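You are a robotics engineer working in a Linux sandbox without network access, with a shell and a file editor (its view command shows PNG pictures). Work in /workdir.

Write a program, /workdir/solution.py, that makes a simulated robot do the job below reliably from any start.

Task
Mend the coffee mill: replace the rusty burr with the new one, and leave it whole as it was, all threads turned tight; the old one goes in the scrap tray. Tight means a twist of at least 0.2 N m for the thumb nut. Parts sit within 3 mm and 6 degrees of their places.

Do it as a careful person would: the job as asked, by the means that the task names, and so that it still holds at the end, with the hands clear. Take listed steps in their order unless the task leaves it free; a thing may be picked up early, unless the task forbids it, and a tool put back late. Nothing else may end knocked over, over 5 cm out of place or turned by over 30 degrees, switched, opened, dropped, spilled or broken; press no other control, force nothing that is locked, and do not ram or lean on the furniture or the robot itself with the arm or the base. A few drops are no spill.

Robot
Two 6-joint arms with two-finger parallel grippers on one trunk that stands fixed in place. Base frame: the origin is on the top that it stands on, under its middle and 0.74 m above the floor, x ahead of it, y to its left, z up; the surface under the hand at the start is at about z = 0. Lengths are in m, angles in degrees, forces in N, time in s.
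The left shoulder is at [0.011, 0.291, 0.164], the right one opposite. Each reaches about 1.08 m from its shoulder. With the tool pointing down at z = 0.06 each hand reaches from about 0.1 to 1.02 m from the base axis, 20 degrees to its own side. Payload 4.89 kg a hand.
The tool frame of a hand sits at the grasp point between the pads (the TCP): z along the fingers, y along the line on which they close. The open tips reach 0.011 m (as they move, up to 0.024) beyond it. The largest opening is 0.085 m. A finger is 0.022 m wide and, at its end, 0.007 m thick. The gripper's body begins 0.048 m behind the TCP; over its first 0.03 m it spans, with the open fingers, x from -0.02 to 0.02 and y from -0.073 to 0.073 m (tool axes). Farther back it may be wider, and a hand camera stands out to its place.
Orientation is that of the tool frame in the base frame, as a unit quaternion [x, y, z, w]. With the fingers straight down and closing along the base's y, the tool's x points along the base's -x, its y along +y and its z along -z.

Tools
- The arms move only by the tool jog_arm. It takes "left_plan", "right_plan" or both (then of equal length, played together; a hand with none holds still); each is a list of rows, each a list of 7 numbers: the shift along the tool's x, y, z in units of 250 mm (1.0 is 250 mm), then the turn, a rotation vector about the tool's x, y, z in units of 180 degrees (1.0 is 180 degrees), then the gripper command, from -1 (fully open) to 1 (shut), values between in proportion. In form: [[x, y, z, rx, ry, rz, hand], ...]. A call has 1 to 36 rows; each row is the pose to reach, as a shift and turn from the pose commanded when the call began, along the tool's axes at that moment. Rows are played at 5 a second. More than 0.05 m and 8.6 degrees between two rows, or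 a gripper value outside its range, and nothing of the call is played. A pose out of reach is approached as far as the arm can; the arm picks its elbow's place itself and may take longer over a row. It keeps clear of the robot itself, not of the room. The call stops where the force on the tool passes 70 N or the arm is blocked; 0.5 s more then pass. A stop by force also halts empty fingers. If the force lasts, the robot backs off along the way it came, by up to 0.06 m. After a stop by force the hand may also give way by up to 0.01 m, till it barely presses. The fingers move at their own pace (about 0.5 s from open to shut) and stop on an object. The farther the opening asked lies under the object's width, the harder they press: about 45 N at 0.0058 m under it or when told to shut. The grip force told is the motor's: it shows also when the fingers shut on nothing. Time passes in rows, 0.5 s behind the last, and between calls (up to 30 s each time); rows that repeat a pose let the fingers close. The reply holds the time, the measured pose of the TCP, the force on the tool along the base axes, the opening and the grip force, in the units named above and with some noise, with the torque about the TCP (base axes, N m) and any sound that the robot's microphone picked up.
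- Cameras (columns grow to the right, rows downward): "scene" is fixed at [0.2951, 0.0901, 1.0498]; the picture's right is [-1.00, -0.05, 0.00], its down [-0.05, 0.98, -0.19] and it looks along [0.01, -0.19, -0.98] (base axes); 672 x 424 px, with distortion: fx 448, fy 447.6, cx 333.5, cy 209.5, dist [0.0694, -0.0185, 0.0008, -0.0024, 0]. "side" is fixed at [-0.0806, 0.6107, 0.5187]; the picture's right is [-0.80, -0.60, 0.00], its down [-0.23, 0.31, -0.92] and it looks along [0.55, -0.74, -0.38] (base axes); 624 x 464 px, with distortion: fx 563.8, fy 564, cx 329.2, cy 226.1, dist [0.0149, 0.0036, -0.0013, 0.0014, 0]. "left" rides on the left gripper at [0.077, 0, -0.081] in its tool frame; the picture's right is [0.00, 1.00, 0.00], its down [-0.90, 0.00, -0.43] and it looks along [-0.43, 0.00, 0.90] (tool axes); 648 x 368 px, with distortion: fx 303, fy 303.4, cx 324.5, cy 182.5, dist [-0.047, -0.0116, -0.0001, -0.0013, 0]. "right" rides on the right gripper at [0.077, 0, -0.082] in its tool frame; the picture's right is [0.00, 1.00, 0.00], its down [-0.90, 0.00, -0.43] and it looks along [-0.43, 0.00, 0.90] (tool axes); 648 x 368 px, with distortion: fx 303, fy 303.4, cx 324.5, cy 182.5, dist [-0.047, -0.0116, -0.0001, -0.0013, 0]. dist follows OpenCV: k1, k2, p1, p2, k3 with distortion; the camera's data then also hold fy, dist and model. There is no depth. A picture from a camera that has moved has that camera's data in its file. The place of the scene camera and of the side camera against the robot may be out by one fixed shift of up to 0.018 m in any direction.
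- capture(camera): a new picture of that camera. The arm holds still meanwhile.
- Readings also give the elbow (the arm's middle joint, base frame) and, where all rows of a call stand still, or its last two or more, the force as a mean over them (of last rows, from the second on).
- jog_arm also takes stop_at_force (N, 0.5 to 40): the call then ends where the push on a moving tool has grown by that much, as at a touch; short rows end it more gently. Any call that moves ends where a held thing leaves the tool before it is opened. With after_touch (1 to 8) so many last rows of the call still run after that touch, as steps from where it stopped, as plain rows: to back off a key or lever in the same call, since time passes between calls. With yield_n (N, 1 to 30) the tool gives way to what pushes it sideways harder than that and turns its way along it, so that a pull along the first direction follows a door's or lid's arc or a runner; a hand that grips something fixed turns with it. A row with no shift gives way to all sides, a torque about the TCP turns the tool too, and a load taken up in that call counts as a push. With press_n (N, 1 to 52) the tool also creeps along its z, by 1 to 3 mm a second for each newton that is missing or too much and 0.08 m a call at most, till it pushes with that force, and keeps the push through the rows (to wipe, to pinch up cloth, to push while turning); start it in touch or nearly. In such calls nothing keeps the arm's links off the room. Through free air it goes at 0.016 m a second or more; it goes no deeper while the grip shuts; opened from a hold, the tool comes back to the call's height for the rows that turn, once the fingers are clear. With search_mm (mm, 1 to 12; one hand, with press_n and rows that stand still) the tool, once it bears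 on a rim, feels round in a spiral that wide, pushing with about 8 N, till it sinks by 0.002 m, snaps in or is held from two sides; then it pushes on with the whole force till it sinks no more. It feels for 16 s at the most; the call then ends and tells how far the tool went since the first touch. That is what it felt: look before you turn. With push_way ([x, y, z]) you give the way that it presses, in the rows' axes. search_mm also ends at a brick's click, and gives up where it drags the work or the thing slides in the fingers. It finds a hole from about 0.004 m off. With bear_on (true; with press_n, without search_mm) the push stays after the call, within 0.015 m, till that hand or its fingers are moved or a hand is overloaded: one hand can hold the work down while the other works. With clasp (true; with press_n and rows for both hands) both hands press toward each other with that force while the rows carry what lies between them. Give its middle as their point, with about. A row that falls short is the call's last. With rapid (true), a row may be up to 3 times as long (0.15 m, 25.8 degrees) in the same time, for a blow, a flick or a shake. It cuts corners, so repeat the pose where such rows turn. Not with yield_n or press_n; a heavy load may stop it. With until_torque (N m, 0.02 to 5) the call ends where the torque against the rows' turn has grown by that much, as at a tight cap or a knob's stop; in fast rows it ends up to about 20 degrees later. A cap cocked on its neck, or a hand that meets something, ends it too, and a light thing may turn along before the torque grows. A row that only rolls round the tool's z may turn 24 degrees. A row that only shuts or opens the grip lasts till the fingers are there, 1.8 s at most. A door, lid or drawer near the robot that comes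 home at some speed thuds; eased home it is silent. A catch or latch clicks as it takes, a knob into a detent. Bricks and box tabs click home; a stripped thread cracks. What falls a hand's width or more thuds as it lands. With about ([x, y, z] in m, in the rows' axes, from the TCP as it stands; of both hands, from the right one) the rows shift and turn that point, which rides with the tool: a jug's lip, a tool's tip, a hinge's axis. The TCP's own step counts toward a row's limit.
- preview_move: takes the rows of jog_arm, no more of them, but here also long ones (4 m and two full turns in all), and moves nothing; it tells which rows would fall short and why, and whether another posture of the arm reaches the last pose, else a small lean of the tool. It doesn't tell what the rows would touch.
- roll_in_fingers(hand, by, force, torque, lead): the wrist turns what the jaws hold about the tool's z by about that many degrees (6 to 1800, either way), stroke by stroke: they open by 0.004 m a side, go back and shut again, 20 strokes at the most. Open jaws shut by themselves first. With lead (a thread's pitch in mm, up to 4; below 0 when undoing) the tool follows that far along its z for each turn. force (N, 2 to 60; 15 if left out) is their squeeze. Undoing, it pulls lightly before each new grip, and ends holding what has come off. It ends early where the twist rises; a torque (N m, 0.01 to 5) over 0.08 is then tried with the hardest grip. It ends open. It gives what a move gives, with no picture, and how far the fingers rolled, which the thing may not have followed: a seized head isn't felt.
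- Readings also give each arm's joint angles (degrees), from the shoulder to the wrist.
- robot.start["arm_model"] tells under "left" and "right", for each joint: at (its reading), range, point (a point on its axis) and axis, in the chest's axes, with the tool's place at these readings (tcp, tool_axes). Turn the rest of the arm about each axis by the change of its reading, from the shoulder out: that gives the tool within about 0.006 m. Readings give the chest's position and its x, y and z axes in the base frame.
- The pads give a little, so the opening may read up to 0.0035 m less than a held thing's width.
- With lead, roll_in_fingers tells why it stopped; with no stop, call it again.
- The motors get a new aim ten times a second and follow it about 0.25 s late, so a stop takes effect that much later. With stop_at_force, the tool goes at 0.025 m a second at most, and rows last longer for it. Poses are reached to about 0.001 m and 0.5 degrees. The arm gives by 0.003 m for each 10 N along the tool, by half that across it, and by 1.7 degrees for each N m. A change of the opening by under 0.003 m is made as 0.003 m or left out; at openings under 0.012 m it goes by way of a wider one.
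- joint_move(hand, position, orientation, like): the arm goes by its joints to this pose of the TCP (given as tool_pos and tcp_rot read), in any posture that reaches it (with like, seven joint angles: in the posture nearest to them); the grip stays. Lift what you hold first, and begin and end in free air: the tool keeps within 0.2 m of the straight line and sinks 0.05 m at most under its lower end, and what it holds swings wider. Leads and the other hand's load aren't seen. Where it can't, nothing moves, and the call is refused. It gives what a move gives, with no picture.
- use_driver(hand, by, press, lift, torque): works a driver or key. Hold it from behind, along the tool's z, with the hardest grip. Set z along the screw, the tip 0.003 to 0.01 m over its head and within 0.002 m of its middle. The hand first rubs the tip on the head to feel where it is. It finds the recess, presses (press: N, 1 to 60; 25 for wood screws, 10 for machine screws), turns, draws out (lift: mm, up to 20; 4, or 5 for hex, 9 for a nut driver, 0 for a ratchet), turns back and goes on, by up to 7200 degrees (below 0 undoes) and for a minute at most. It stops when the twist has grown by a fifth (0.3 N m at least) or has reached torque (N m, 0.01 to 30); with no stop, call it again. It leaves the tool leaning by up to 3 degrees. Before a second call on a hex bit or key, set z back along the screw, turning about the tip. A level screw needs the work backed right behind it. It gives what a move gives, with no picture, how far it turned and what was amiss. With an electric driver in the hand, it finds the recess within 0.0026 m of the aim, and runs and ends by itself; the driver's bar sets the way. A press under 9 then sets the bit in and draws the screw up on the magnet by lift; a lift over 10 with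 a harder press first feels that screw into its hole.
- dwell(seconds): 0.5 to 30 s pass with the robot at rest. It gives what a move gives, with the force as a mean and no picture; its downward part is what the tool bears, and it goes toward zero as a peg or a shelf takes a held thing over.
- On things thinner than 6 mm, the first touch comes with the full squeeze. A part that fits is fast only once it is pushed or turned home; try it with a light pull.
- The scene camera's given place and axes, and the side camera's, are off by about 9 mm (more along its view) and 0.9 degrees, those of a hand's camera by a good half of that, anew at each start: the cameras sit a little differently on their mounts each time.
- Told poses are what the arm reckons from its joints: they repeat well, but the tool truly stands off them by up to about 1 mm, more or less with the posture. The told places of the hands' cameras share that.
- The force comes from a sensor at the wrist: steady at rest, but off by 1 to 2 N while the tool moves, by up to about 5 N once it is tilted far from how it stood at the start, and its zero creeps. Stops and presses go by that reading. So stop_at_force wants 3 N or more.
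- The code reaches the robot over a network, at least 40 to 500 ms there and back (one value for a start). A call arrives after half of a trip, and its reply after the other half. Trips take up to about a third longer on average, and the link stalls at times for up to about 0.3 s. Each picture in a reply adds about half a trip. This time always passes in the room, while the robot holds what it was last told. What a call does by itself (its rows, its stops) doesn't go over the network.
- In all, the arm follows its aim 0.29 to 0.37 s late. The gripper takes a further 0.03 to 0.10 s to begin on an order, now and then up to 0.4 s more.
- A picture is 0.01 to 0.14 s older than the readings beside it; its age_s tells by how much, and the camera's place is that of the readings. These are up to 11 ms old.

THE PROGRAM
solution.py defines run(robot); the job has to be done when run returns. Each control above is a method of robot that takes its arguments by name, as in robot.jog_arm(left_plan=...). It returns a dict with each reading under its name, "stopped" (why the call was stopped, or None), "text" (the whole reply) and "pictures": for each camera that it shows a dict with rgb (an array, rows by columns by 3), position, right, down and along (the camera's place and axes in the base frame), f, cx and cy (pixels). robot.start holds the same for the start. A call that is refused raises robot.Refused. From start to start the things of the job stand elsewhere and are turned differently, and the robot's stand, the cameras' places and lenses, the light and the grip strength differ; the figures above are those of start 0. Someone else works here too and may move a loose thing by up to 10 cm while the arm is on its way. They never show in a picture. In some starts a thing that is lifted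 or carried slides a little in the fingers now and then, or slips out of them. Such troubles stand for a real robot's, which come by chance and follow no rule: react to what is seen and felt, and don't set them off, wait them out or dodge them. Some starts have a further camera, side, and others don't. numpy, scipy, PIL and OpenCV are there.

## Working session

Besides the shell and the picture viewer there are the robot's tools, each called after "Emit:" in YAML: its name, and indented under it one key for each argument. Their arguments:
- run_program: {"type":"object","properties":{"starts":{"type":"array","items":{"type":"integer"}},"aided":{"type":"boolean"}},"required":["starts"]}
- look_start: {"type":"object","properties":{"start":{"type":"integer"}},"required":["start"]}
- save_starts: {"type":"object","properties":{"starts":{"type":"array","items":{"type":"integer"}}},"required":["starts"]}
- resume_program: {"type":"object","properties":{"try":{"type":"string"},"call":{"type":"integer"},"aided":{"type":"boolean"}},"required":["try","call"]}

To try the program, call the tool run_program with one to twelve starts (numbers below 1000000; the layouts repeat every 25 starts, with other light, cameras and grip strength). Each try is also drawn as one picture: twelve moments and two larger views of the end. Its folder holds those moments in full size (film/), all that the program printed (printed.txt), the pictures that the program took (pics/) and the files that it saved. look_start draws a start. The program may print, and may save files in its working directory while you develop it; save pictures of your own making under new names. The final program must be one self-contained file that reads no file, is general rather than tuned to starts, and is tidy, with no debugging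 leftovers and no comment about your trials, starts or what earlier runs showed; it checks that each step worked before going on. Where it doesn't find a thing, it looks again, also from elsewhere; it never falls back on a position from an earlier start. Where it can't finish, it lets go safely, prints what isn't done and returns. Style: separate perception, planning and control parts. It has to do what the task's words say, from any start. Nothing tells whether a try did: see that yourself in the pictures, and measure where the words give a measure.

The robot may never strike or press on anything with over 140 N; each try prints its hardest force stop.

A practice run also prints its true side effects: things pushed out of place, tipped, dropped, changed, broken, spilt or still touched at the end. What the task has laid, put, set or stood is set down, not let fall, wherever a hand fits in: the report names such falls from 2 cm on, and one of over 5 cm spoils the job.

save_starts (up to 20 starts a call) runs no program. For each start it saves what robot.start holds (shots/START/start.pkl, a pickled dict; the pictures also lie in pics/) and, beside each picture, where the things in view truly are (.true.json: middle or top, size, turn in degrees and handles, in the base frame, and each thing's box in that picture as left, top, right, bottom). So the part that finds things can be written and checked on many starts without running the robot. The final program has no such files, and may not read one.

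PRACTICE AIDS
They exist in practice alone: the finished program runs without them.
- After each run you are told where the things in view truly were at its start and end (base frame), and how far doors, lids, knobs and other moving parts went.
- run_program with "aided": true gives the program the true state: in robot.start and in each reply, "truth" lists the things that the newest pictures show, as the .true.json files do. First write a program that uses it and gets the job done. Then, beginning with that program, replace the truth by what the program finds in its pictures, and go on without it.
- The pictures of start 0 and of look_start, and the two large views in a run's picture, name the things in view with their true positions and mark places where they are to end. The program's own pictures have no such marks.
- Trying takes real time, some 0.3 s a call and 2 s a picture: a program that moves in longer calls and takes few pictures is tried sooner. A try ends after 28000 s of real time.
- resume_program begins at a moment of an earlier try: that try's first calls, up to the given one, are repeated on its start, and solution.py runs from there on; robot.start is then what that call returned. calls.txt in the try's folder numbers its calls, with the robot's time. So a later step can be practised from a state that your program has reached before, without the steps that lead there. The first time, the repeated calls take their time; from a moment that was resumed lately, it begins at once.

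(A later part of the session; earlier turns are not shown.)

```bash
cd /workdir && ls runs/023_start324 | head -20; cat runs/023_start324/printed.txt | head -40; cat dev/tr.sh; cat dev/rec.py
```

```text
calls.txt
film
film.png
log00.pkl
log01.pkl
log02.pkl
log03.pkl
log04.pkl
log05.pkl
log06.pkl
log07.pkl
log08.pkl
log09.pkl
log10.pkl
log11.pkl
pics
printed.txt
solution.py
trace.txt
[165] Trying again: the crank slipped from the fingers.
[200] Trying again: the crank could not be reached: the fingers met something.
[229] Trying again: the crank could not be reached: the fingers met something.
[276] Trying again: the crank could not be reached: the fingers met something.
[321] Trying again: the crank could not be reached: the fingers met something.
[368] Trying again: the crank slipped from the fingers.
[476] The mill is mended.
#!/bin/bash
# tr.sh run from to
awk -v a=$2 -v b=$3 '/^[0-9]/{n=$1} n>=a && n<=b' /workdir/runs/$1/trace.txt | grep -v " capture$" | grep -v "${4:-xxxx}" | sed -E 's/^([0-9]+) ([a-z_]+\/)*([a-z_]+\/[a-z_]+) t [0-9.]+/\1 \3/; s/stopped in row/STOP/; s/\(left hand\): the force on the tool changed.*//; s/ q6 [-0-9.]+//; s/the left tool went since the first touch/went/; s/ [0-9.]+s$//; s/      /  /' | cut -c1-170


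import pickle as _pickle, time as _time
_T = []
def _trace(*a): _T.append(' '.join(map(str, a)))
_print = print
class _Recorder:
    def __init__(self, robot):
        self._robot, self.start, self.Refused = robot, robot.start, robot.Refused
        self.log = [('start', {}, robot.start)]
    def __getattr__(self, name):
        def call(**kw):
            import sys
            f = sys._getframe(1); chain = []
            while f: chain.append(f.f_code.co_name); f = f.f_back
            chain = [c for c in chain[::-1] if c not in ('attempt', 'jog', 'follow', 'picture', 'look', 'run', '<module>', '_run_code', '_run_module_as_main', 'wrapped')]
            r = getattr(self._robot, name)(**kw)
            self.log.append((name, kw, dict(r, chain=chain)))
            if name == 'jog_arm':
                h = 'left' if 'left_plan' in kw else 'right'
                ex = [l[:110] for l in r['text'].split('\n') if not l.startswith(('left_', 'right_', 'chest', 'time', 'left joints', 'right joints', 'head pan'))]
                _trace(len(self.log)-1, '/'.join(chain), 't', r['time'], h[0], r[h+'_tool_pos'], 'F', r[h+'_wrist_force'], 'Tz', r[h+'_ft_torque'][2], 'w', r[h+'_gripper_width'], 'g', r[h+'_grasp_force'], 'q6', r[h+'_joint angles'][-1], *ex)
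            else: _trace(len(self.log)-1, '/'.join(chain), name)
            return r
        return call
def _wrap(cls, name, after):
    if not hasattr(cls, name): return
    old = getattr(cls, name)
    def wrapped(self, *a, **k):
        t = _time.process_time(); out = old(self, *a, **k); after(self, a, out, _time.process_time()-t); return out
    setattr(cls, name, wrapped)
def _cmp(th, P):
    T = TRUTH(next(r for n, k, r in REC.log[::-1] if r['pictures']))
    s = f'{np.round(P.p, 4).tolist()} y{P.yaw:.1f} t{P.tilt:.1f}'
    if th in T: s += f' ERR {np.round((P.p-T[th].p)*1000, 1).tolist()} y{wrap(P.yaw-T[th].yaw, th.symmetry):.1f} truetilt {T[th].ttilt}'
    return s
def _state(self):
    r = next(r for n, k, r in REC.log[::-1] if r['pictures'])
    r['world'] = {t.name: (p.p.copy(), p.R.copy()) for t, p in self.world.items()}; r['stack'] = [t.name for t in self.stack]
    return r
def _f(self, a, out, dt):
    th = self.company(a[1])[0]; r = _state(self); v = a[0][-1]
    r['mount'] = (v.mount.p, v.mount.R); r['load'] = {t.name: (p.p, p.R) for t, p in v.load.items()}
    _trace('      find', a[1].name, out, f'u{_U[0]:.2f}', _cmp(th, self.world[th]) if th in self.world else '', f'{dt:.1f}s'); _U[0] = 0
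def _fl(self, a, out, dt):
    v = a[0]; (th, P), = v.load.items(); r = _state(self); r['mount'] = (v.mount.p, v.mount.R); r['load'] = {th.name: (P.p, P.R)}
    if out:
        Q = v.tool @ out; d = P.inverse() @ Q
        _trace('      load', th.name, f'u{_U[0]:.2f} slip', np.round(v.tool.R.T @ (Q.p-P.p)*1000, 1).tolist(), np.round(v.tool.R.T @ P.R @ rotation_vector(d.R), 1).tolist(), _cmp(th, Q))
    else: _trace('      load', th.name, f'u{_U[0]:.2f} NONE', _cmp(th, P))
    _U[0] = 0
_U = [0]
_run = run
def run(robot):
    global print, fit_edges
    rec = _Recorder(robot)
    globals()['REC'] = rec
    def print(*a): _print(f'[{len(rec.log)-1}]', *a); _trace('>>>>>', *a)
    _fe = fit_edges
    def fit_edges(*a, **k):
        f = _fe(*a, **k); _U[0] = max(_U[0], f.support()); return f
    _wrap(Observer, 'find', _f); _wrap(Observer, 'find_load', _fl)
    _wrap(Observer, 'find_crank_on_shaft', lambda s, a, out, dt: (_state(s), _trace('      crank', out, f'u{_U[0]:.2f}', _cmp(CRANK, s.world[CRANK]), f'{dt:.1f}s'), _U.__setitem__(0, 0)))
    _wrap(Observer, 'find_fallen', lambda s, a, out, dt: (_state(s), _trace('      fallen', a[1].name, out, f'u{_U[0]:.2f}', _cmp(a[1], s.world[a[1]]) if a[1] in s.world else '', f'{dt:.1f}s'), _U.__setitem__(0, 0)))
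    _wrap(Observer, 'find_on_shaft', lambda s, a, out, dt: (_state(s), _trace('      onshaft', a[1].name, out, f'u{_U[0]:.2f}', f'{dt:.1f}s'), _U.__setitem__(0, 0)))
    try: _run(rec)
    finally:
        open('trace.txt', 'w').write('\n'.join(_T)+'\n')
        log = []
        for n, kw, r in rec.log:
            r = dict(r); r['pictures'] = {c: dict(p, rgb=cv2.imencode('.png', p['rgb'])[1].tobytes()) for c, p in r['pictures'].items()}
            log.append((n, kw, r))
        for i in range(0, len(log), 40): _pickle.dump(log[i:i+40], open(f'log{i//40:02d}.pkl', 'wb'))
def TRUTH(r):
    names = {'coffee mill box': BOX, 'new burr': NEW_BURR, 'rusty burr': OLD_BURR, 'mill hopper': HOPPER, 'hopper cover': COVER, 'mill crank': CRANK, 'thumb nut': NUT, 'scrap tray': TRAY, 'leaflet': LEAFLET}
    W = {}
    for t in r.get('truth', []):
        th = names.get(t['name'])
        if th is None: continue
        if 'centre' not in t: W.setdefault(th, standing(*t['top'][:2], t['yaw'])).ttilt = 0; continue
        P = standing(*t['centre'][:2], t['yaw'] + (90 if th is LEAFLET else 0), t['centre'][2] - t['size'][2]/2)
        if th is CRANK: P = P @ Pose((-0.042, 0, 0))
        P.ttilt = t['tilt']; W[th] = P
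    return W
```

```bash
cd /workdir && dev/tr.sh 023_start324 155 400 "find \(coffee\|mill box\|scrap\|leaf\|new\|thumb\|hopper\|cover\|rusty\)" | cut -c1-150 | head -190
```

```text
155 put_on/slide l [0.2742, -0.1462, 0.2606] F [0.0, -0.5, -1.7] Tz 0.01 w 0.0445 g 0.1
  find crank True u0.87 [0.3197, 0.0884, -0.0] y-89.8 t0.0
157 reach_round/go_to_best l [0.32, 0.0881, 0.0859] F [-0.3, -0.5, -0.6] Tz 0.03 w 0.0445 g 0.2
  find crank True u0.77 [0.3208, 0.0886, -0.0] y-90.0 t0.0
159 reach_round/slide l [0.321, 0.0882, 0.086] F [0.2, -0.2, -0.1] Tz 0.01 w 0.0445 g 0.0
160 reach_round/slide l [0.3212, 0.0888, 0.0262] F [-1.3, -0.5, -0.3] Tz 0.0 w 0.0445 g 0.0
  find crank True u0.79 [0.3203, 0.0888, -0.0] y-89.9 t0.0
162 reach_round/slide l [0.3206, 0.0906, 0.025] F [0.1, -0.6, -0.4] Tz -0.01 w 0.0445 g 0.1
163 pick/set_opening l [0.3206, 0.0906, 0.025] F [0.3, -0.9, -0.4] Tz 0.01 w 0.026 g 43.5
164 take_up/slide l [0.3201, 0.0901, 0.0852] F [0.5, -0.2, -1.1] Tz 0.01 w 0.026 g 44.3
165 carry_over/go_to_best l [0.3191, 0.0901, 0.2307] F [-0.1, -0.3, -0.8] Tz -0.03 w 0.0 g 34.2 STOP 5 (left hand): the held thing left the tool; the 
>>>>> Trying again: the crank slipped from the fingers.
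166 take_stock/set_opening l [0.3191, 0.09, 0.2302] F [0.1, -0.2, -1.1] Tz -0.03 w 0.0465 g 0.2
167 look_round/go_to_best l [0.3185, 0.071, 0.1399] F [0.2, 0.2, -0.7] Tz 0.01 w 0.0851 g 0.0
169 look_round/go_to_best l [0.3027, 0.092, 0.1402] F [-0.5, -0.5, -1.0] Tz 0.01 w 0.0851 g 0.1
171 look_round/go_to_best l [0.3261, 0.1045, 0.1405] F [-1.0, -0.7, -0.6] Tz 0.01 w 0.0851 g 0.1
  fallen crank True u0.83 [0.3447, 0.1881, 0.0167] y104.7 t164.4
173 look_round/go_to_best l [0.3446, 0.2019, 0.1496] F [-0.2, -0.6, -1.3] Tz 0.02 w 0.0851 g 0.1
175 look_round/go_to_best l [0.331, 0.1858, 0.1501] F [0.1, 0.0, -0.7] Tz -0.01 w 0.0851 g 0.1
177 look_round/go_to_best l [0.3495, 0.1749, 0.1498] F [-0.6, -0.4, -0.5] Tz 0.01 w 0.0851 g 0.0
  fallen crank True u0.79 [0.3453, 0.1874, 0.0167] y105.1 t164.8
179 reach_round/go_to_best l [0.3534, 0.1242, 0.0919] F [-1.1, 1.2, -0.4] Tz 0.12 w 0.0465 g 0.1
180 reach_round/slide l [0.3534, 0.1242, 0.0919] F [-0.3, 1.4, 0.0] Tz 0.09 w 0.0465 g 0.0
181 reach_round/slide l [0.3429, 0.1065, 0.0362] F [-0.1, 1.1, -0.2] Tz 0.08 w 0.0465 g 0.0
182 pick/set_opening l [0.3429, 0.1065, 0.0361] F [0.0, 1.0, 2.8] Tz 0.06 w 0.0263 g 43.2
183 take_up/slide l [0.3477, 0.1161, 0.0938] F [-0.4, 0.7, -1.1] Tz 0.05 w 0.0263 g 43.8
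184 carry_over/go_to_best l [0.3261, 0.0127, 0.0959] F [-0.4, 1.3, -0.8] Tz 0.1 w 0.0263 g 43.8
  load crank u0.30 NONE [0.349, 0.0891, 0.077] y89.4 t164.8
186 lower_to/slide l [0.3265, 0.0131, 0.0658] F [0.2, 1.3, -0.7] Tz 0.07 w 0.0263 g 43.9
187 lower_to/slide l [0.3269, 0.0128, 0.0363] F [-0.2, 0.7, 1.2] Tz 0.07 w 0.0263 g 44.1 STOP 9 
188 let_go/set_opening l [0.3269, 0.0128, 0.0363] F [-0.3, 0.9, 0.5] Tz 0.07 w 0.0465 g 0.1
189 leave/slide l [0.3411, 0.0272, 0.0927] F [-0.4, 1.3, 0.1] Tz 0.1 w 0.0465 g 0.1
190 look_round/go_to_best l [0.3378, 0.0828, 0.15] F [-0.2, 0.0, -1.6] Tz 0.01 w 0.0851 g 0.2
192 look_round/go_to_best l [0.3447, 0.1035, 0.1508] F [0.0, 0.4, -0.8] Tz 0.0 w 0.0851 g 0.1
194 look_round/go_to_best l [0.3638, 0.0921, 0.15] F [-0.5, -0.1, -0.8] Tz -0.01 w 0.0851 g 0.2
  fallen crank True u0.80 [0.351, 0.0914, 0.0168] y87.7 t164.1
196 reach_round/go_to_best l [0.3484, 0.0373, 0.1043] F [-0.6, 1.5, 0.4] Tz 0.06 w 0.0465 g 0.0
197 reach_round/go_to_best l [0.3449, 0.0235, 0.0929] F [-0.6, 0.8, 0.2] Tz 0.09 w 0.0465 g 0.1
198 reach_round/slide l [0.3449, 0.0235, 0.0929] F [-0.6, 1.2, 0.4] Tz 0.12 w 0.0465 g 0.0
199 reach_round/slide l [0.3323, 0.0169, 0.0549] F [-0.9, 1.8, 0.4] Tz 0.15 w 0.0465 g 0.3 STOP 11 
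200 reach_round/slide l [0.3454, 0.023, 0.093] F [-0.1, 2.1, -0.2] Tz 0.11 w 0.0465 g 0.2
>>>>> Trying again: the crank could not be reached: the fingers met something.
201 look_round/go_to_best l [0.3395, 0.0837, 0.1505] F [0.3, 0.0, -0.3] Tz 0.0 w 0.0851 g 0.0
203 look_round/go_to_best l [0.3464, 0.1041, 0.1501] F [0.7, 0.0, -0.8] Tz 0.02 w 0.0851 g 0.2
205 look_round/go_to_best l [0.365, 0.0933, 0.1498] F [-0.5, -0.7, -0.9] Tz 0.01 w 0.0851 g 0.0
  fallen crank True u0.83 [0.3514, 0.0908, 0.0168] y90.2 t164.1
207 reach_round/go_to_best l [0.3418, 0.0556, 0.1128] F [-0.3, 1.1, -0.5] Tz 0.06 w 0.0465 g 0.0
208 reach_round/go_to_best l [0.3296, 0.0354, 0.0931] F [-0.5, 1.4, -0.8] Tz 0.08 w 0.0465 g 0.0
209 reach_round/slide l [0.3296, 0.0354, 0.093] F [-0.5, 1.4, -0.5] Tz 0.08 w 0.0465 g 0.0
210 reach_round/slide l [0.3243, 0.0159, 0.0368] F [0.1, 0.7, -1.1] Tz 0.03 w 0.0465 g 0.1
211 pick/set_opening l [0.3244, 0.0159, 0.0369] F [-0.1, 0.3, -0.7] Tz 0.04 w 0.0269 g 43.8
212 take_up/slide l [0.327, 0.026, 0.0948] F [-0.2, 0.6, -1.9] Tz 0.02 w 0.0269 g 44.1
213 carry_over/go_to_best l [0.2489, 0.0858, 0.0967] F [-0.1, 1.4, -0.1] Tz 0.08 w 0.0269 g 44.3
  load crank u0.61 slip [-1.1, -0.6, 0.2] [0.0, 0.3, 0.2] [0.3216, 0.119, 0.0768] y45.1 t163.9
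215 lower_to/slide l [0.2479, 0.0863, 0.0675] F [0.1, 0.6, -0.4] Tz 0.07 w 0.0269 g 43.6
216 lower_to/slide l [0.2481, 0.0858, 0.0366] F [-0.3, 1.5, 2.0] Tz 0.12 w 0.0269 g 44.0 STOP 9 
217 let_go/set_opening l [0.2481, 0.0858, 0.0365] F [-0.4, 1.5, 1.2] Tz 0.12 w 0.0465 g 0.0
218 leave/slide l [0.2661, 0.0965, 0.0928] F [-0.6, 1.7, -1.0] Tz 0.13 w 0.0465 g 0.0
219 look_round/go_to_best l [0.3079, 0.113, 0.1501] F [0.3, -0.5, -0.9] Tz 0.01 w 0.0851 g 0.0
221 look_round/go_to_best l [0.3289, 0.1095, 0.1496] F [0.3, -0.1, -0.6] Tz 0.02 w 0.0851 g 0.0
223 look_round/go_to_best l [0.3181, 0.1292, 0.1496] F [1.0, 0.3, -0.5] Tz 0.03 w 0.0851 g 0.0
224 look_round/go_to_best l [0.3159, 0.1332, 0.1497] F [-0.1, 0.1, -0.9] Tz 0.02 w 0.0851 g 0.0
  fallen crank True u0.78 [0.3212, 0.1202, 0.0167] y50.7 t164.5
226 reach_round/go_to_best l [0.2821, 0.0313, 0.062] F [-1.5, 1.6, 2.2] Tz -0.04 w 0.04 g 0.1
227 reach_round/slide l [0.2822, 0.0313, 0.0621] F [-1.6, 2.0, 2.5] Tz -0.02 w 0.04 g 0.2
228 reach_round/slide l [0.2548, 0.0665, 0.0288] F [-1.6, 0.6, 2.1] Tz -0.17 w 0.04 g 0.3 STOP 15 
229 reach_round/slide l [0.2823, 0.0311, 0.0621] F [-1.9, 1.5, 1.4] Tz -0.09 w 0.04 g 0.1
>>>>> Trying again: the crank could not be reached: the fingers met something.
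230 look_round/go_to_best l [0.3119, 0.1317, 0.1502] F [0.7, -0.4, -0.7] Tz 0.02 w 0.0851 g 0.0
232 look_round/go_to_best l [0.3337, 0.1271, 0.1499] F [-0.6, 0.0, -1.5] Tz 0.01 w 0.0851 g 0.0
234 look_round/go_to_best l [0.316, 0.1124, 0.1503] F [0.0, 0.0, -0.6] Tz 0.02 w 0.0851 g 0.1
235 look_round/go_to_best l [0.3123, 0.1088, 0.1502] F [0.4, 0.3, -0.7] Tz 0.01 w 0.0851 g 0.0
  fallen crank True u0.76 [0.3213, 0.1202, 0.0167] y44.6 t164.7
237 reach_round/go_to_best l [0.2943, 0.081, 0.0808] F [-0.8, 2.8, 1.7] Tz 0.28 w 0.0459 g 0.1
238 reach_round/slide l [0.2944, 0.081, 0.0809] F [-0.8, 2.8, 1.8] Tz 0.28 w 0.0459 g 0.1
239 reach_round/slide l [0.2557, 0.0821, 0.0353] F [-1.4, 3.0, 1.3] Tz 0.31 w 0.0459 g 0.0
240 pick/set_opening l [0.2557, 0.082, 0.0355] F [-0.9, 3.3, 2.4] Tz 0.36 w 0.0263 g 44.1
241 take_up/slide l [0.275, 0.0816, 0.0881] F [-0.6, 3.5, 0.4] Tz 0.35 w 0.0263 g 43.9
242 carry_over/go_to_best l [0.3016, -0.0141, 0.096] F [-0.8, 3.0, 0.4] Tz 0.29 w 0.0263 g 43.5
  load crank u0.29 NONE [0.3197, 0.0587, 0.0779] y87.0 t164.5
244 lower_to/slide l [0.3017, -0.0142, 0.0653] F [-0.5, 3.3, -0.1] Tz 0.3 w 0.0263 g 43.7
245 lower_to/slide l [0.3023, -0.0144, 0.0356] F [-0.6, 3.0, 1.9] Tz 0.3 w 0.0263 g 44.0 STOP 9 
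246 let_go/set_opening l [0.3023, -0.0144, 0.0356] F [-0.9, 2.9, 1.2] Tz 0.31 w 0.0459 g 0.0
247 leave/slide l [0.3291, 0.0133, 0.0811] F [-1.6, 2.2, -0.3] Tz 0.29 w 0.0459 g 0.0
248 look_round/go_to_best l [0.3061, 0.058, 0.15] F [0.4, 0.7, 0.3] Tz 0.01 w 0.0851 g 0.0
250 look_round/go_to_best l [0.3242, 0.0468, 0.1494] F [0.4, -0.7, -1.2] Tz 0.01 w 0.0851 g 0.1
252 look_round/go_to_best l [0.3209, 0.0692, 0.1499] F [0.6, -1.2, -0.9] Tz 0.02 w 0.0851 g 0.1
253 look_round/go_to_best l [0.3202, 0.0743, 0.1495] F [0.9, -0.3, -0.4] Tz 0.01 w 0.0851 g 0.1
  fallen crank True u0.77 [0.3228, 0.0588, 0.0167] y91.3 t164.5
255 reach_round/go_to_best l [0.3268, 0.014, 0.0812] F [0.0, 3.3, 0.7] Tz 0.27 w 0.0459 g 0.1
256 reach_round/slide l [0.3267, 0.014, 0.0812] F [-0.3, 3.4, 0.7] Tz 0.29 w 0.0459 g 0.0
257 reach_round/slide l [0.2997, -0.0131, 0.0349] F [-0.4, 2.6, 0.2] Tz 0.26 w 0.0459 g 0.2
258 pick/set_opening l [0.2996, -0.0129, 0.0349] F [-0.6, 2.8, 0.4] Tz 0.27 w 0.0269 g 43.6
259 take_up/slide l [0.3127, 0.0008, 0.0883] F [-0.4, 2.5, -1.3] Tz 0.23 w 0.0269 g 43.6
260 carry_over/go_to_best l [0.312, 0.1474, 0.0953] F [-0.8, 2.1, 0.8] Tz 0.22 w 0.0269 g 43.8
  load crank u0.25 NONE [0.3794, 0.18, 0.078] y44.4 t164.5
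262 lower_to/slide l [0.3119, 0.1474, 0.0646] F [-0.7, 2.4, 1.4] Tz 0.29 w 0.0269 g 43.9
263 lower_to/slide l [0.3126, 0.1472, 0.0348] F [-1.0, 3.2, 3.3] Tz 0.33 w 0.0269 g 43.6 STOP 9 
264 let_go/set_opening l [0.3126, 0.1472, 0.0348] F [-1.4, 2.9, 2.1] Tz 0.3 w 0.0465 g 0.0
265 leave/slide l [0.3511, 0.147, 0.0804] F [-1.8, 2.4, 1.3] Tz 0.25 w 0.0465 g 0.0
266 look_round/go_to_best l [0.3658, 0.1831, 0.15] F [0.8, -0.1, -1.3] Tz 0.0 w 0.0851 g 0.1
268 look_round/go_to_best l [0.3798, 0.1664, 0.1498] F [-0.4, 0.1, -1.2] Tz 0.01 w 0.0851 g 0.1
270 look_round/go_to_best l [0.3835, 0.1877, 0.1496] F [0.8, -0.6, -0.4] Tz 0.03 w 0.0851 g 0.0
271 look_round/go_to_best l [0.3852, 0.193, 0.1503] F [0.6, -0.2, -0.9] Tz 0.01 w 0.0851 g 0.0
  fallen crank True u0.81 [0.3826, 0.1784, 0.0167] y15.5 t165.0
273 reach_round/go_to_best l [0.3121, 0.089, 0.0633] F [-0.8, 0.3, 0.4] Tz -0.15 w 0.0403 g 0.1
274 reach_round/slide l [0.3122, 0.0877, 0.0631] F [-0.8, -0.1, 0.7] Tz -0.14 w 0.0403 g 0.1
275 reach_round/slide l [0.3039, 0.1314, 0.0285] F [-1.5, -0.1, 1.2] Tz -0.25 w 0.0403 g 0.4 STOP 13 
276 reach_round/slide l [0.3122, 0.0884, 0.0634] F [-1.4, -0.1, 0.0] Tz -0.22 w 0.0403 g 0.1
>>>>> Trying again: the crank could not be reached: the fingers met something.
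277 look_round/go_to_best l [0.3787, 0.1921, 0.1501] F [0.5, -0.5, -0.1] Tz 0.03 w 0.0851 g 0.0
279 look_round/go_to_best l [0.3703, 0.1716, 0.1496] F [0.7, 0.7, -1.3] Tz 0.02 w 0.0851 g 0.1
281 look_round/go_to_best l [0.3914, 0.1675, 0.1499] F [0.1, -0.3, -0.2] Tz -0.01 w 0.0851 g 0.1
  fallen crank True u0.78 [0.3827, 0.1785, 0.0167] y-9.6 t164.9
283 reach_round/go_to_best l [0.3288, 0.1488, 0.091] F [-0.4, 0.8, 0.3] Tz 0.1 w 0.0459 g 0.2
284 reach_round/slide l [0.3289, 0.1488, 0.091] F [-0.2, 0.6, 0.6] Tz 0.07 w 0.0459 g 0.2
285 reach_round/slide l [0.3076, 0.1489, 0.0353] F [-0.4, 1.0, 1.4] Tz 0.11 w 0.0459 g 0.1
286 pick/set_opening l [0.3076, 0.149, 0.0353] F [-0.4, 1.0, 1.7] Tz 0.11 w 0.0269 g 44.4
287 take_up/slide l [0.3179, 0.1494, 0.0935] F [0.4, 1.1, -0.2] Tz 0.11 w 0.0269 g 43.7
288 carry_over/go_to_best l [0.2511, 0.0789, 0.0953] F [0.3, 1.3, 0.0] Tz 0.08 w 0.0269 g 43.6
  load crank u0.73 slip [-0.6, -1.0, -0.1] [0.0, 0.2, 0.5] [0.3204, 0.1195, 0.0769] y1.3 t164.6
290 lower_to/slide l [0.2509, 0.0779, 0.065] F [0.0, 0.8, 0.1] Tz 0.09 w 0.0269 g 44.0
291 lower_to/slide l [0.251, 0.0782, 0.0353] F [0.2, 1.3, 1.8] Tz 0.11 w 0.0269 g 44.1 STOP 9 
292 let_go/set_opening l [0.251, 0.0782, 0.0352] F [0.0, 1.2, 0.8] Tz 0.12 w 0.0465 g 0.0
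293 leave/slide l [0.2714, 0.0819, 0.0912] F [0.5, 0.8, -0.8] Tz 0.07 w 0.0465 g 0.0
294 look_round/go_to_best l [0.306, 0.1181, 0.1495] F [0.4, 0.2, -0.5] Tz 0.01 w 0.0851 g 0.1
296 look_round/go_to_best l [0.3248, 0.1067, 0.1496] F [0.2, -0.4, 0.0] Tz 0.03 w 0.0851 g 0.0
298 look_round/go_to_best l [0.3208, 0.1295, 0.1496] F [-0.1, 0.2, -1.0] Tz 0.04 w 0.0851 g 0.1
299 look_round/go_to_best l [0.3203, 0.1345, 0.1505] F [0.1, -0.1, -0.1] Tz 0.02 w 0.0851 g 0.1
  fallen crank True u0.80 [0.3202, 0.1184, 0.017] y16.1 t166.2
301 reach_round/go_to_best l [0.2688, 0.0886, 0.09] F [-1.0, 1.5, 1.1] Tz 0.12 w 0.0465 g 0.0
302 reach_round/slide l [0.2689, 0.0886, 0.09] F [-0.7, 1.6, 1.2] Tz 0.13 w 0.0465 g 0.0
303 reach_round/slide l [0.251, 0.078, 0.0335] F [0.3, 1.7, 0.3] Tz 0.12 w 0.0465 g 0.0
304 pick/set_opening l [0.2511, 0.078, 0.0336] F [0.2, 1.9, 1.1] Tz 0.14 w 0.0269 g 43.4
305 take_up/slide l [0.2597, 0.0836, 0.0916] F [-0.5, 1.3, -0.3] Tz 0.11 w 0.0269 g 44.0
306 carry_over/go_to_best l [0.3084, 0.0219, 0.0938] F [0.0, 1.2, -0.6] Tz 0.08 w 0.0269 g 43.5
  load crank u0.59 slip [-1.7, 0.5, 1.2] [0.1, 1.0, -0.4] [0.3496, 0.0903, 0.0758] y46.5 t165.1
308 lower_to/slide l [0.3086, 0.0218, 0.0639] F [-0.4, 1.0, -0.8] Tz 0.09 w 0.0269 g 43.6
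309 lower_to/slide l [0.309, 0.0213, 0.0337] F [-0.5, 0.8, 0.7] Tz 0.09 w 0.0269 g 43.7 STOP 9 
310 let_go/set_opening l [0.309, 0.0213, 0.0336] F [-1.0, 0.8, 0.2] Tz 0.11 w 0.0459 g 0.1
311 leave/slide l [0.3195, 0.0387, 0.0901] F [-0.5, 1.1, -0.5] Tz 0.07 w 0.0459 g 0.0
312 look_round/go_to_best l [0.341, 0.0792, 0.1501] F [0.7, -0.2, -1.1] Tz 0.01 w 0.0851 g 0.1
314 look_round/go_to_best l [0.3407, 0.1012, 0.1506] F [0.2, 0.4, -0.6] Tz 0.02 w 0.0851 g 0.0
316 look_round/go_to_best l [0.3623, 0.097, 0.1501] F [0.1, -0.1, -0.3] Tz 0.03 w 0.0851 g 0.1
  fallen crank True u0.75 [0.349, 0.0906, 0.0168] y82.8 t164.0
318 reach_round/go_to_best l [0.2477, 0.0376, 0.0617] F [0.2, -2.4, -3.2] Tz 0.18 w 0.04 g 0.1
319 reach_round/slide l [0.2477, 0.0376, 0.0617] F [0.1, -2.3, -3.2] Tz 0.18 w 0.04 g 0.1
320 reach_round/slide l [0.29, 0.021, 0.0292] F [0.6, -2.1, -2.9] Tz 0.1 w 0.04 g 0.1 STOP 14 
321 reach_round/slide l [0.2471, 0.038, 0.0614] F [0.8, -2.4, -2.5] Tz 0.13 w 0.04 g 0.0
>>>>> Trying again: the crank could not be reached: the fingers met something.
322 look_round/go_to_best l [0.3612, 0.0972, 0.15] F [0.2, -0.4, -0.6] Tz 0.02 w 0.0851 g 0.1
324 look_round/go_to_best l [0.3401, 0.1019, 0.15] F [0.5, -0.4, -1.2] Tz 0.01 w 0.0851 g 0.1
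326 look_round/go_to_best l [0.34, 0.0802, 0.1503] F [0.1, 0.1, -1.0] Tz 0.03 w 0.0851 g 0.0
  fallen crank True u0.76 [0.349, 0.0908, 0.017] y85.3 t164.4
328 reach_round/go_to_best l [0.3063, 0.0155, 0.0936] F [0.3, 0.3, -0.2] Tz 0.02 w 0.0465 g 0.0
329 reach_round/slide l [0.3063, 0.0156, 0.0937] F [0.1, 0.3, -0.3] Tz 0.02 w 0.0465 g 0.1
330 reach_round/slide l [0.3065, 0.0153, 0.0341] F [1.3, -0.2, 0.2] Tz 0.02 w 0.0465 g 0.1
331 pick/set_opening l [0.3065, 0.0152, 0.0344] F [0.7, -0.3, 0.7] Tz 0.01 w 0.0263 g 44.5
332 take_up/slide l [0.3064, 0.0156, 0.0939] F [-0.3, -0.4, -2.2] Tz 0.0 w 0.0263 g 44.0
333 carry_over/go_to_best l [0.2986, 0.1199, 0.0942] F [0.4, -0.5, -1.0] Tz 0.01 w 0.0263 g 43.2
  load crank u0.42 NONE [0.38, 0.1502, 0.0773] y42.7 t164.6
335 lower_to/slide l [0.2988, 0.1199, 0.0643] F [-0.6, 0.8, -1.3] Tz 0.05 w 0.0263 g 43.6
336 lower_to/slide l [0.299, 0.1198, 0.034] F [-0.1, 0.5, 0.4] Tz 0.02 w 0.0263 g 44.0 STOP 9 
337 let_go/set_opening l [0.299, 0.1198, 0.0339] F [0.1, 0.4, -0.4] Tz 0.03 w 0.0459 g 0.0
338 leave/slide l [0.2985, 0.12, 0.0939] F [1.0, 0.0, -0.2] Tz 0.01 w 0.0459 g 0.0
339 look_round/go_to_best l [0.366, 0.153, 0.15] F [0.8, -0.4, -0.9] Tz 0.01 w 0.0851 g 0.1
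341 look_round/go_to_best l [0.3801, 0.1358, 0.1498] F [0.5, 0.0, -1.3] Tz 0.02 w 0.0851 g 0.0
343 look_round/go_to_best l [0.3841, 0.1577, 0.1498] F [-0.1, -0.2, -0.7] Tz 0.03 w 0.0851 g 0.0
344 look_round/go_to_best l [0.3849, 0.1633, 0.1501] F [0.0, 0.4, -0.9] Tz 0.02 w 0.0851 g 0.1
  fallen crank True u0.82 [0.3826, 0.1481, 0.017] y15.3 t165.1
346 reach_round/go_to_best l [0.3279, 0.1192, 0.092] F [-0.4, 1.2, -0.1] Tz 0.12 w 0.0459 g 0.0
347 reach_round/slide l [0.328, 0.1192, 0.092] F [-0.1, 1.0, 0.5] Tz 0.11 w 0.0459 g 0.1
348 reach_round/slide l [0.3065, 0.1199, 0.036] F [0.2, 1.4, 0.4] Tz 0.11 w 0.0459 g 0.0
349 pick/set_opening l [0.3065, 0.12, 0.036] F [0.3, 1.3, 0.3] Tz 0.11 w 0.0269 g 43.8
350 take_up/slide l [0.3176, 0.1196, 0.0941] F [-0.5, 1.5, -1.1] Tz 0.12 w 0.0269 g 43.6
351 carry_over/go_to_best l [0.2693, 0.1124, 0.0958] F [0.1, 1.1, 0.3] Tz 0.11 w 0.0269 g 43.9
  load crank u0.72 slip [-0.1, -0.3, 1.2] [-0.1, 1.0, 0.1] [0.3496, 0.1195, 0.0762] y-2.4 t164.2
353 lower_to/slide l [0.2694, 0.1124, 0.0653] F [-0.4, 1.4, -0.1] Tz 0.11 w 0.0269 g 43.7
354 lower_to/slide l [0.2693, 0.1131, 0.0358] F [0.2, 0.2, 1.7] Tz 0.06 w 0.0269 g 43.3 STOP 9 
355 let_go/set_opening l [0.2692, 0.1131, 0.0358] F [0.1, 0.7, 1.3] Tz 0.07 w 0.0465 g 0.2
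356 leave/slide l [0.289, 0.1071, 0.092] F [0.2, 2.1, 0.1] Tz 0.13 w 0.0465 g 0.0
357 look_round/go_to_best l [0.3362, 0.1219, 0.1501] F [-0.8, 0.3, -0.6] Tz 0.0 w 0.0851 g 0.0
359 look_round/go_to_best l [0.35, 0.1048, 0.1498] F [-0.4, 0.3, 0.2] Tz 0.03 w 0.0851 g 0.0
361 look_round/go_to_best l [0.3538, 0.1284, 0.1495] F [0.4, -0.6, -0.3] Tz 0.03 w 0.0851 g 0.1
362 look_round/go_to_best l [0.355, 0.1328, 0.1491] F [0.8, 1.1, -0.8] Tz 0.04 w 0.0851 g 0.0
  fallen crank True u0.81 [0.3502, 0.1201, 0.0167] y-4.6 t164.5
364 reach_round/go_to_best l [0.2454, 0.0943, 0.0925] F [1.2, -0.7, -1.3] Tz 0.05 w 0.0465 g 0.1
365 reach_round/slide l [0.2455, 0.0943, 0.0925] F [1.2, -0.7, -1.3] Tz 0.05 w 0.0465 g 0.1
366 reach_round/slide l [0.2603, 0.1082, 0.0359] F [0.3, -0.5, -0.1] Tz 0.0 w 0.0465 g 0.0
367 pick/set_opening l [0.2603, 0.108, 0.0362] F [0.6, -0.6, 0.0] Tz -0.02 w 0.0269 g 44.1
```

View /workdir/runs/023_start324/film.png

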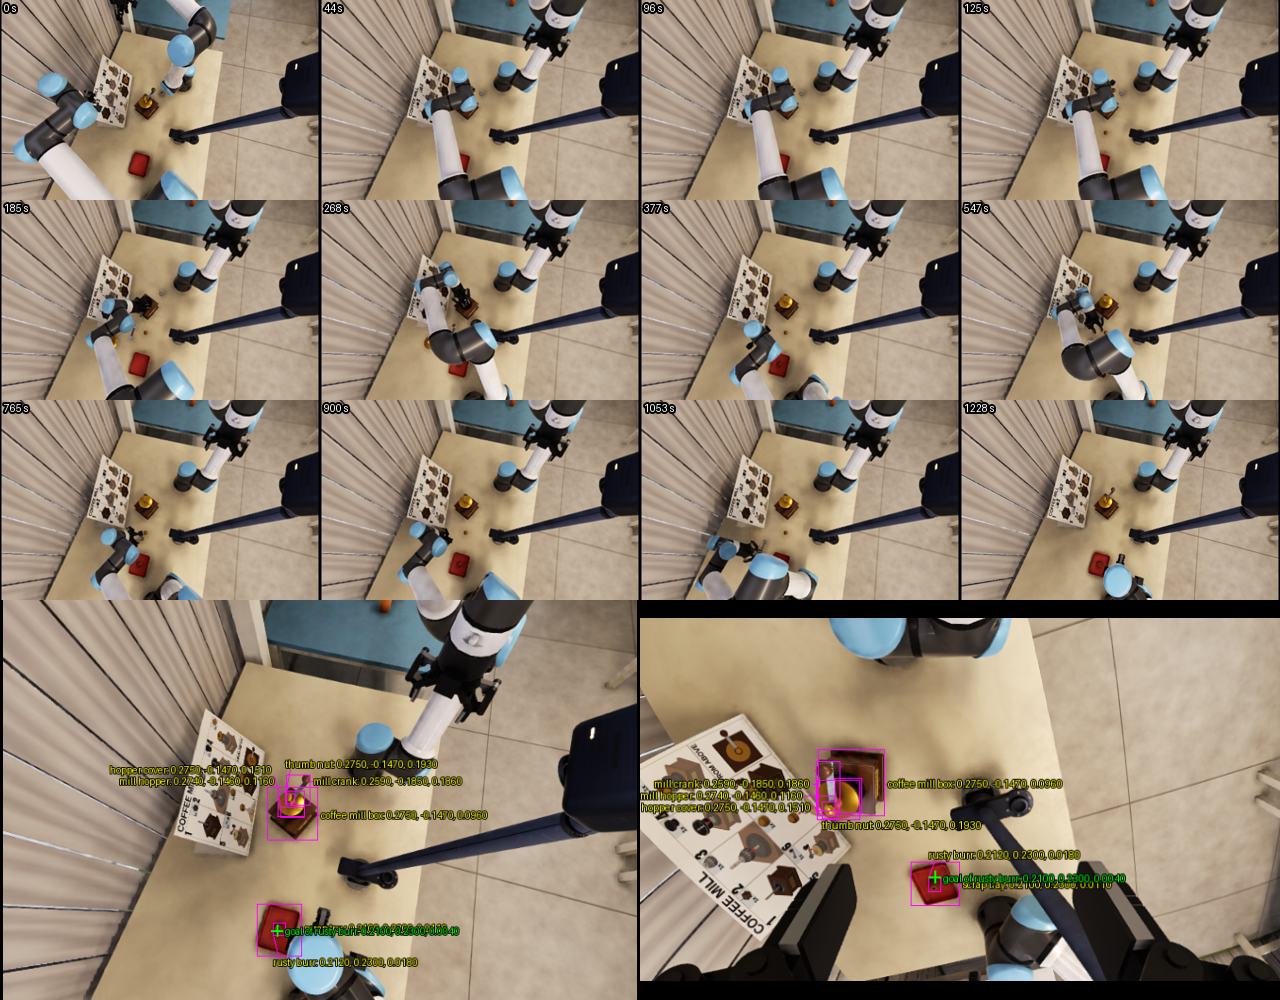

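```bash
cd /workdir && sed -n 1,282p src/a_geometry.py
```

```text
"""Mend the coffee mill: strip it, swap the burr, build it up again and tighten the thumb nut.

The file has five parts: geometry and the models of the things, perception, planning,
control, and the job that ties them together. Lengths are in m, angles in degrees.
"""
import itertools
from contextlib import suppress
from dataclasses import dataclass, field, replace

import cv2
import numpy as np
from scipy import ndimage
from scipy.spatial.transform import Rotation

# ======================================================================================
# Geometry and models
# ======================================================================================

UP = np.array([0.0, 0.0, 1.0])
FINGERS_DOWN = np.diag([-1.0, 1.0, -1.0])


def unit(v):
    return v / np.maximum(np.linalg.norm(v, axis=-1, keepdims=True), 1e-12)


def ramp(values, low, high):
    return np.clip((values - low) / (high - low), 0, 1)


def wrap(angle, period=360.0):
    return (angle + period / 2) % period - period / 2


def turn(x=0.0, y=0.0, z=0.0):
    """The matrix of a rotation vector."""
    return cv2.Rodrigues(np.radians([x, y, z]))[0]


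def rotation_vector(R):
    return Rotation.from_matrix(R).as_rotvec(degrees=True)


class Pose:
    """A place p and axes R; poses compose with @."""

    def __init__(self, p=(0.0, 0.0, 0.0), R=None):
        self.p = np.array(p, float)
        self.R = np.eye(3) if R is None else R

    def __matmul__(self, other):
        return Pose(self.apply(other.p), self.R @ other.R)

    def apply(self, points):
        return np.asarray(points) @ self.R.T + self.p

    def inverse(self):
        return Pose(-self.R.T @ self.p, self.R.T)

    def shifted(self, shift):
        return Pose(self.p + shift, self.R)

    def raised(self, height):
        return self.shifted(height * UP)

    @property
    def yaw(self):
        """The turn about the vertical that is left when the tilt is taken out."""
        R = self.R
        return float(np.degrees(np.arctan2(R[1, 0] - R[0, 1], R[0, 0] + R[1, 1])))

    @property
    def tilt(self):
        return float(np.degrees(np.arccos(np.clip(self.R[2, 2], -1, 1))))


def standing(x, y, yaw=0.0, z=0.0):
    return Pose((x, y, z), turn(z=yaw))


def level(pose):
    return standing(*pose.p[:2], pose.yaw, pose.p[2])


def tool_axes(yaw, lean=0.0):
    """Fingers down, turned by yaw; a lean above 0 lifts the camera over the fingertips."""
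    return turn(z=yaw) @ FINGERS_DOWN @ turn(y=lean)


def gap(a, b):
    """The level distance between two poses."""
    return float(np.linalg.norm((a.p - b.p)[:2]))


class Solid:
    """A convex piece through level polygons, lowest first, with sample points along its edges."""

    BEARINGS = np.array([(turn(z=a) @ turn(y=b))[:, 0]
                         for a in range(0, 360, 15) for b in (-60, -30, 0, 30, 60)])

    def __init__(self, material, rings):
        self.material = material
        self.corners = np.vstack(rings)
        n, bands = len(rings[0]), len(rings) - 1
        self.normals = np.vstack([unit(np.cross(np.roll(low, -1, 0) - low, high - low))
                                  for low, high in zip(rings, rings[1:])] + [-UP, UP])
        self.bearings = np.vstack([self.normals, self.BEARINGS])
        self.extents = (self.corners @ self.bearings.T).max(axis=0)
        self.offsets = self.extents[:len(self.normals)]
        edges = []
        for (k, ring), i in itertools.product(enumerate(rings), range(n)):
            j = (i + 1) % n
            above, below = k * n + i if k < bands else -1, (k - 1) * n + i if k else -2
            edges.append((ring[i], ring[j], (above, below)))
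            if k < bands:
                edges.append((ring[j], rings[k + 1][j], (above, k * n + j)))
        samples = []
        for a, b, faces in edges:
            count = int(np.clip(np.linalg.norm(b - a) / 0.003, 1, 24))
            samples += [(a + (b - a) * (k + 0.5) / count, unit(b - a), faces) for k in range(count)]
        self.points, self.tangents, self.faces = map(np.array, zip(*samples))

    def distance(self, points):
        """How far the points are from the piece, at least; below 0 inside."""
        return (points @ self.bearings.T - self.extents).max(axis=-1)

    def outline(self, eye):
        """The edge points on the outline as seen from eye, and their anticlockwise directions."""
        facing = (self.normals @ eye > self.offsets).astype(int)
        sense = facing[self.faces[:, 0]] - facing[self.faces[:, 1]]
        return self.points[sense != 0], (self.tangents * sense[:, None])[sense != 0]

    def entry(self, eye, points, grow):
        """Where the rays from eye (0) through the points (1) enter the piece; inf for a miss."""
        rate = (points - eye) @ self.normals.T
        rate[np.abs(rate) < 1e-12] = 1e-12
        reach = (self.offsets + grow - self.normals @ eye) / rate
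        first = np.where(rate < 0, reach, 0).max(axis=1)
        last = np.where(rate > 0, reach, np.inf).min(axis=1)
        return np.where(first < last, first, np.inf)


def circle(radius, z, count):
    angles = 2 * np.pi * np.arange(count) / count
    return np.stack([radius * np.cos(angles), radius * np.sin(angles), np.full(count, z)], 1)


def lathe(material, *profile, x=0.0, y=0.0, sides=32):
    """A body of revolution through (radius, height) pairs."""
    return Solid(material, [circle(r / np.cos(np.pi / sides), z, sides) + (x, y, 0)
                            for r, z in profile])


def block(material, xs, ys, zs, top_xs=None, top_ys=None):
    """A box, or a wedge if its top has other limits."""
    def ring(across, along, z):
        (x0, x1), (y0, y1) = sorted(across), sorted(along)
        return np.array([[x0, y0, z], [x1, y0, z], [x1, y1, z], [x0, y1, z]])
    return Solid(material, [ring(xs, ys, zs[0]), ring(top_xs or xs, top_ys or ys, zs[1])])


def plate(material, *profile, longer=0.0, corner=0.002):
    """A body through (half width, height) pairs of squares or oblongs with cut corners."""
    rings = []
    for y, z in profile:
        x = y + longer
        half = np.array([[x, corner - y, z], [x, y - corner, z],
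                         [x - corner, y, z], [corner - x, y, z]])
        rings.append(np.vstack([half, half * [-1, -1, 1]]))
    return Solid(material, rings)


@dataclass(eq=False)
class Thing:
    """A model in its own frame: z up from the middle of its foot."""
    name: str
    solids: list
    marks: tuple = ()       # circles (material, radius, height) that show on its level faces
    symmetry: float = 0.01  # the least turn that leaves it looking the same
    seat: float = 0.0       # the height of its foot in the whole mill
    corners: np.ndarray = field(init=False)

    def __post_init__(self):
        self.corners = np.vstack([solid.corners for solid in self.solids])

    @property
    def is_round(self):
        return self.symmetry < 1

    def resting(self, R, point=(0.0, 0.0, 0.0)):
        """Its pose on the table when its axes are R and this point of it is over the origin."""
        return Pose((*(-R @ point)[:2], -(self.corners @ R[2]).min()), R)


BOX_TOP = 0.086
SHAFT_TOP = 0.192
THREAD_PITCH = 0.00125
THREAD_LENGTH = 0.007
KNOB_X = 0.0835
CRANK_DROOP = 7.0
TRAY_FLOOR = 0.004


def burr_model(name, material):
    return Thing(name, [lathe(material, (0.018, 0), (0.0178, 0.009), (0.0105, 0.028))],
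                 marks=((material, 0.0105, 0.028), ("hole", 0.0044, 0.028),
                        (material, 0.018, -0.0002), ("hole", 0.0044, -0.0002)),
                 seat=0.090)


BOX = Thing("mill box",
            [plate("wood", (0.064, 0.002), (0.064, 0.006)),
             plate("wood", (0.055, 0.006), (0.055, 0.078)),
             plate("wood", (0.062, 0.078), (0.062, 0.0825)),
             lathe("black", (0.040, 0.084), (0.040, 0.090), (0.036, 0.096)),
             lathe("steel", (0.004, 0.090), (0.004, SHAFT_TOP), sides=16)], symmetry=90)
NEW_BURR = burr_model("new burr", "steel")
OLD_BURR = burr_model("rusty burr", "rust")
HOPPER = Thing("hopper",
               [lathe("black", (0.028, 0), (0.028, 0.028)),
                lathe("black", (0.028, 0.028), (0.043, 0.041), (0.043, 0.052), sides=64)],
               seat=0.090)
COVER = Thing("cover",
              [lathe("brass", (0.037, 0), (0.037, 0.007)),
               lathe("brass", (0.0442, 0.008), (0.0442, 0.0092), (0.012, 0.019), sides=64),
               lathe("brass", (0.012, 0.019), (0.012, 0.033))],
              marks=(("hole", 0.0045, 0.033),), seat=0.135)
CRANK = Thing("crank",
              [lathe("steel", (0.012, 0), (0.012, 0.014)),
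               block("steel", (0.010, 0.090), (-0.006, 0.006), (0.001, 0.004)),
               lathe("knob", (0.007, 0.006), (0.0131, 0.020), (0.0128, 0.0315), (0.0075, 0.036),
                     x=KNOB_X, sides=24)],
              marks=(("hole", 0.0043, 0.014),), symmetry=360, seat=0.168)
NUT = Thing("thumb nut",
            [lathe("brass", (0.0131, 0), (0.0137, 0.0008), (0.0137, 0.0134), (0.0094, 0.0182),
                   (0.0055, 0.0213), (0.002, 0.0223))],
            seat=0.182)
TRAY = Thing("scrap tray",
             [plate("red", (0.051, 0), (0.0552, 0.022), longer=0.01, corner=0.007)], symmetry=180)
TRAY_WALLS = [wall for s in (-1, 1)
              for wall in (block("red", (s * 0.059, s * 0.065), (-0.055, 0.055), (0, 0.022)),
                           block("red", (-0.065, 0.065), (s * 0.049, s * 0.055), (0, 0.022)))]
LEAFLET = Thing("leaflet",
                [block("paper", (-0.096, -0.090), (-0.21, 0.21), (0, 0.265), top_xs=(0.050, 0.056)),
                 block("paper", (-0.080, 0.097), (-0.21, 0.21), (0, 0.003))],
                symmetry=360)
ROBOT_FEET = Thing("robot's feet",
                   [lathe("black", (0.08, 0), (0.08, 0.24), x=0.06, y=y) for y in (-0.42, 0.42)]
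                   + [lathe("black", (0.06, 0), (0.06, 0.14))])
STACK = (OLD_BURR, HOPPER, COVER, CRANK, NUT)

MAX_OPENING = 0.085
PAD_HALF_WIDTH = 0.011


def tip_reach(opening):
    """How far the fingertips stand beyond the TCP; they move on an arc."""
    return 0.024 - 0.0572 + np.sqrt(0.0572 ** 2 - (opening / 2 - 0.006) ** 2)


def finger_model(opening):
    """Both fingers with their links, in the tool's frame."""
    tip, half = tip_reach(opening), opening / 2
    solids = []
    for s in (-1, 1):
        solids += [block("black", (-0.0115, 0.0115), (s * half, s * (half + 0.016)),
                         (tip - 0.040, tip), top_ys=(s * half, s * (half + 0.009))),
                   block("black", (-0.018, 0.018), (s * 0.004, s * 0.075), (-0.075, tip - 0.034),
                         top_xs=(-0.014, 0.014), top_ys=(s * half, s * (half + 0.036)))]
    return Thing("fingers", solids)


class Trouble(Exception):
    """A step cannot be done."""


class NoWay(Trouble):
    """An arm cannot get where a step needs it."""


class Setback(Trouble):
    """A step did not come off, and may be tried anew."""
```

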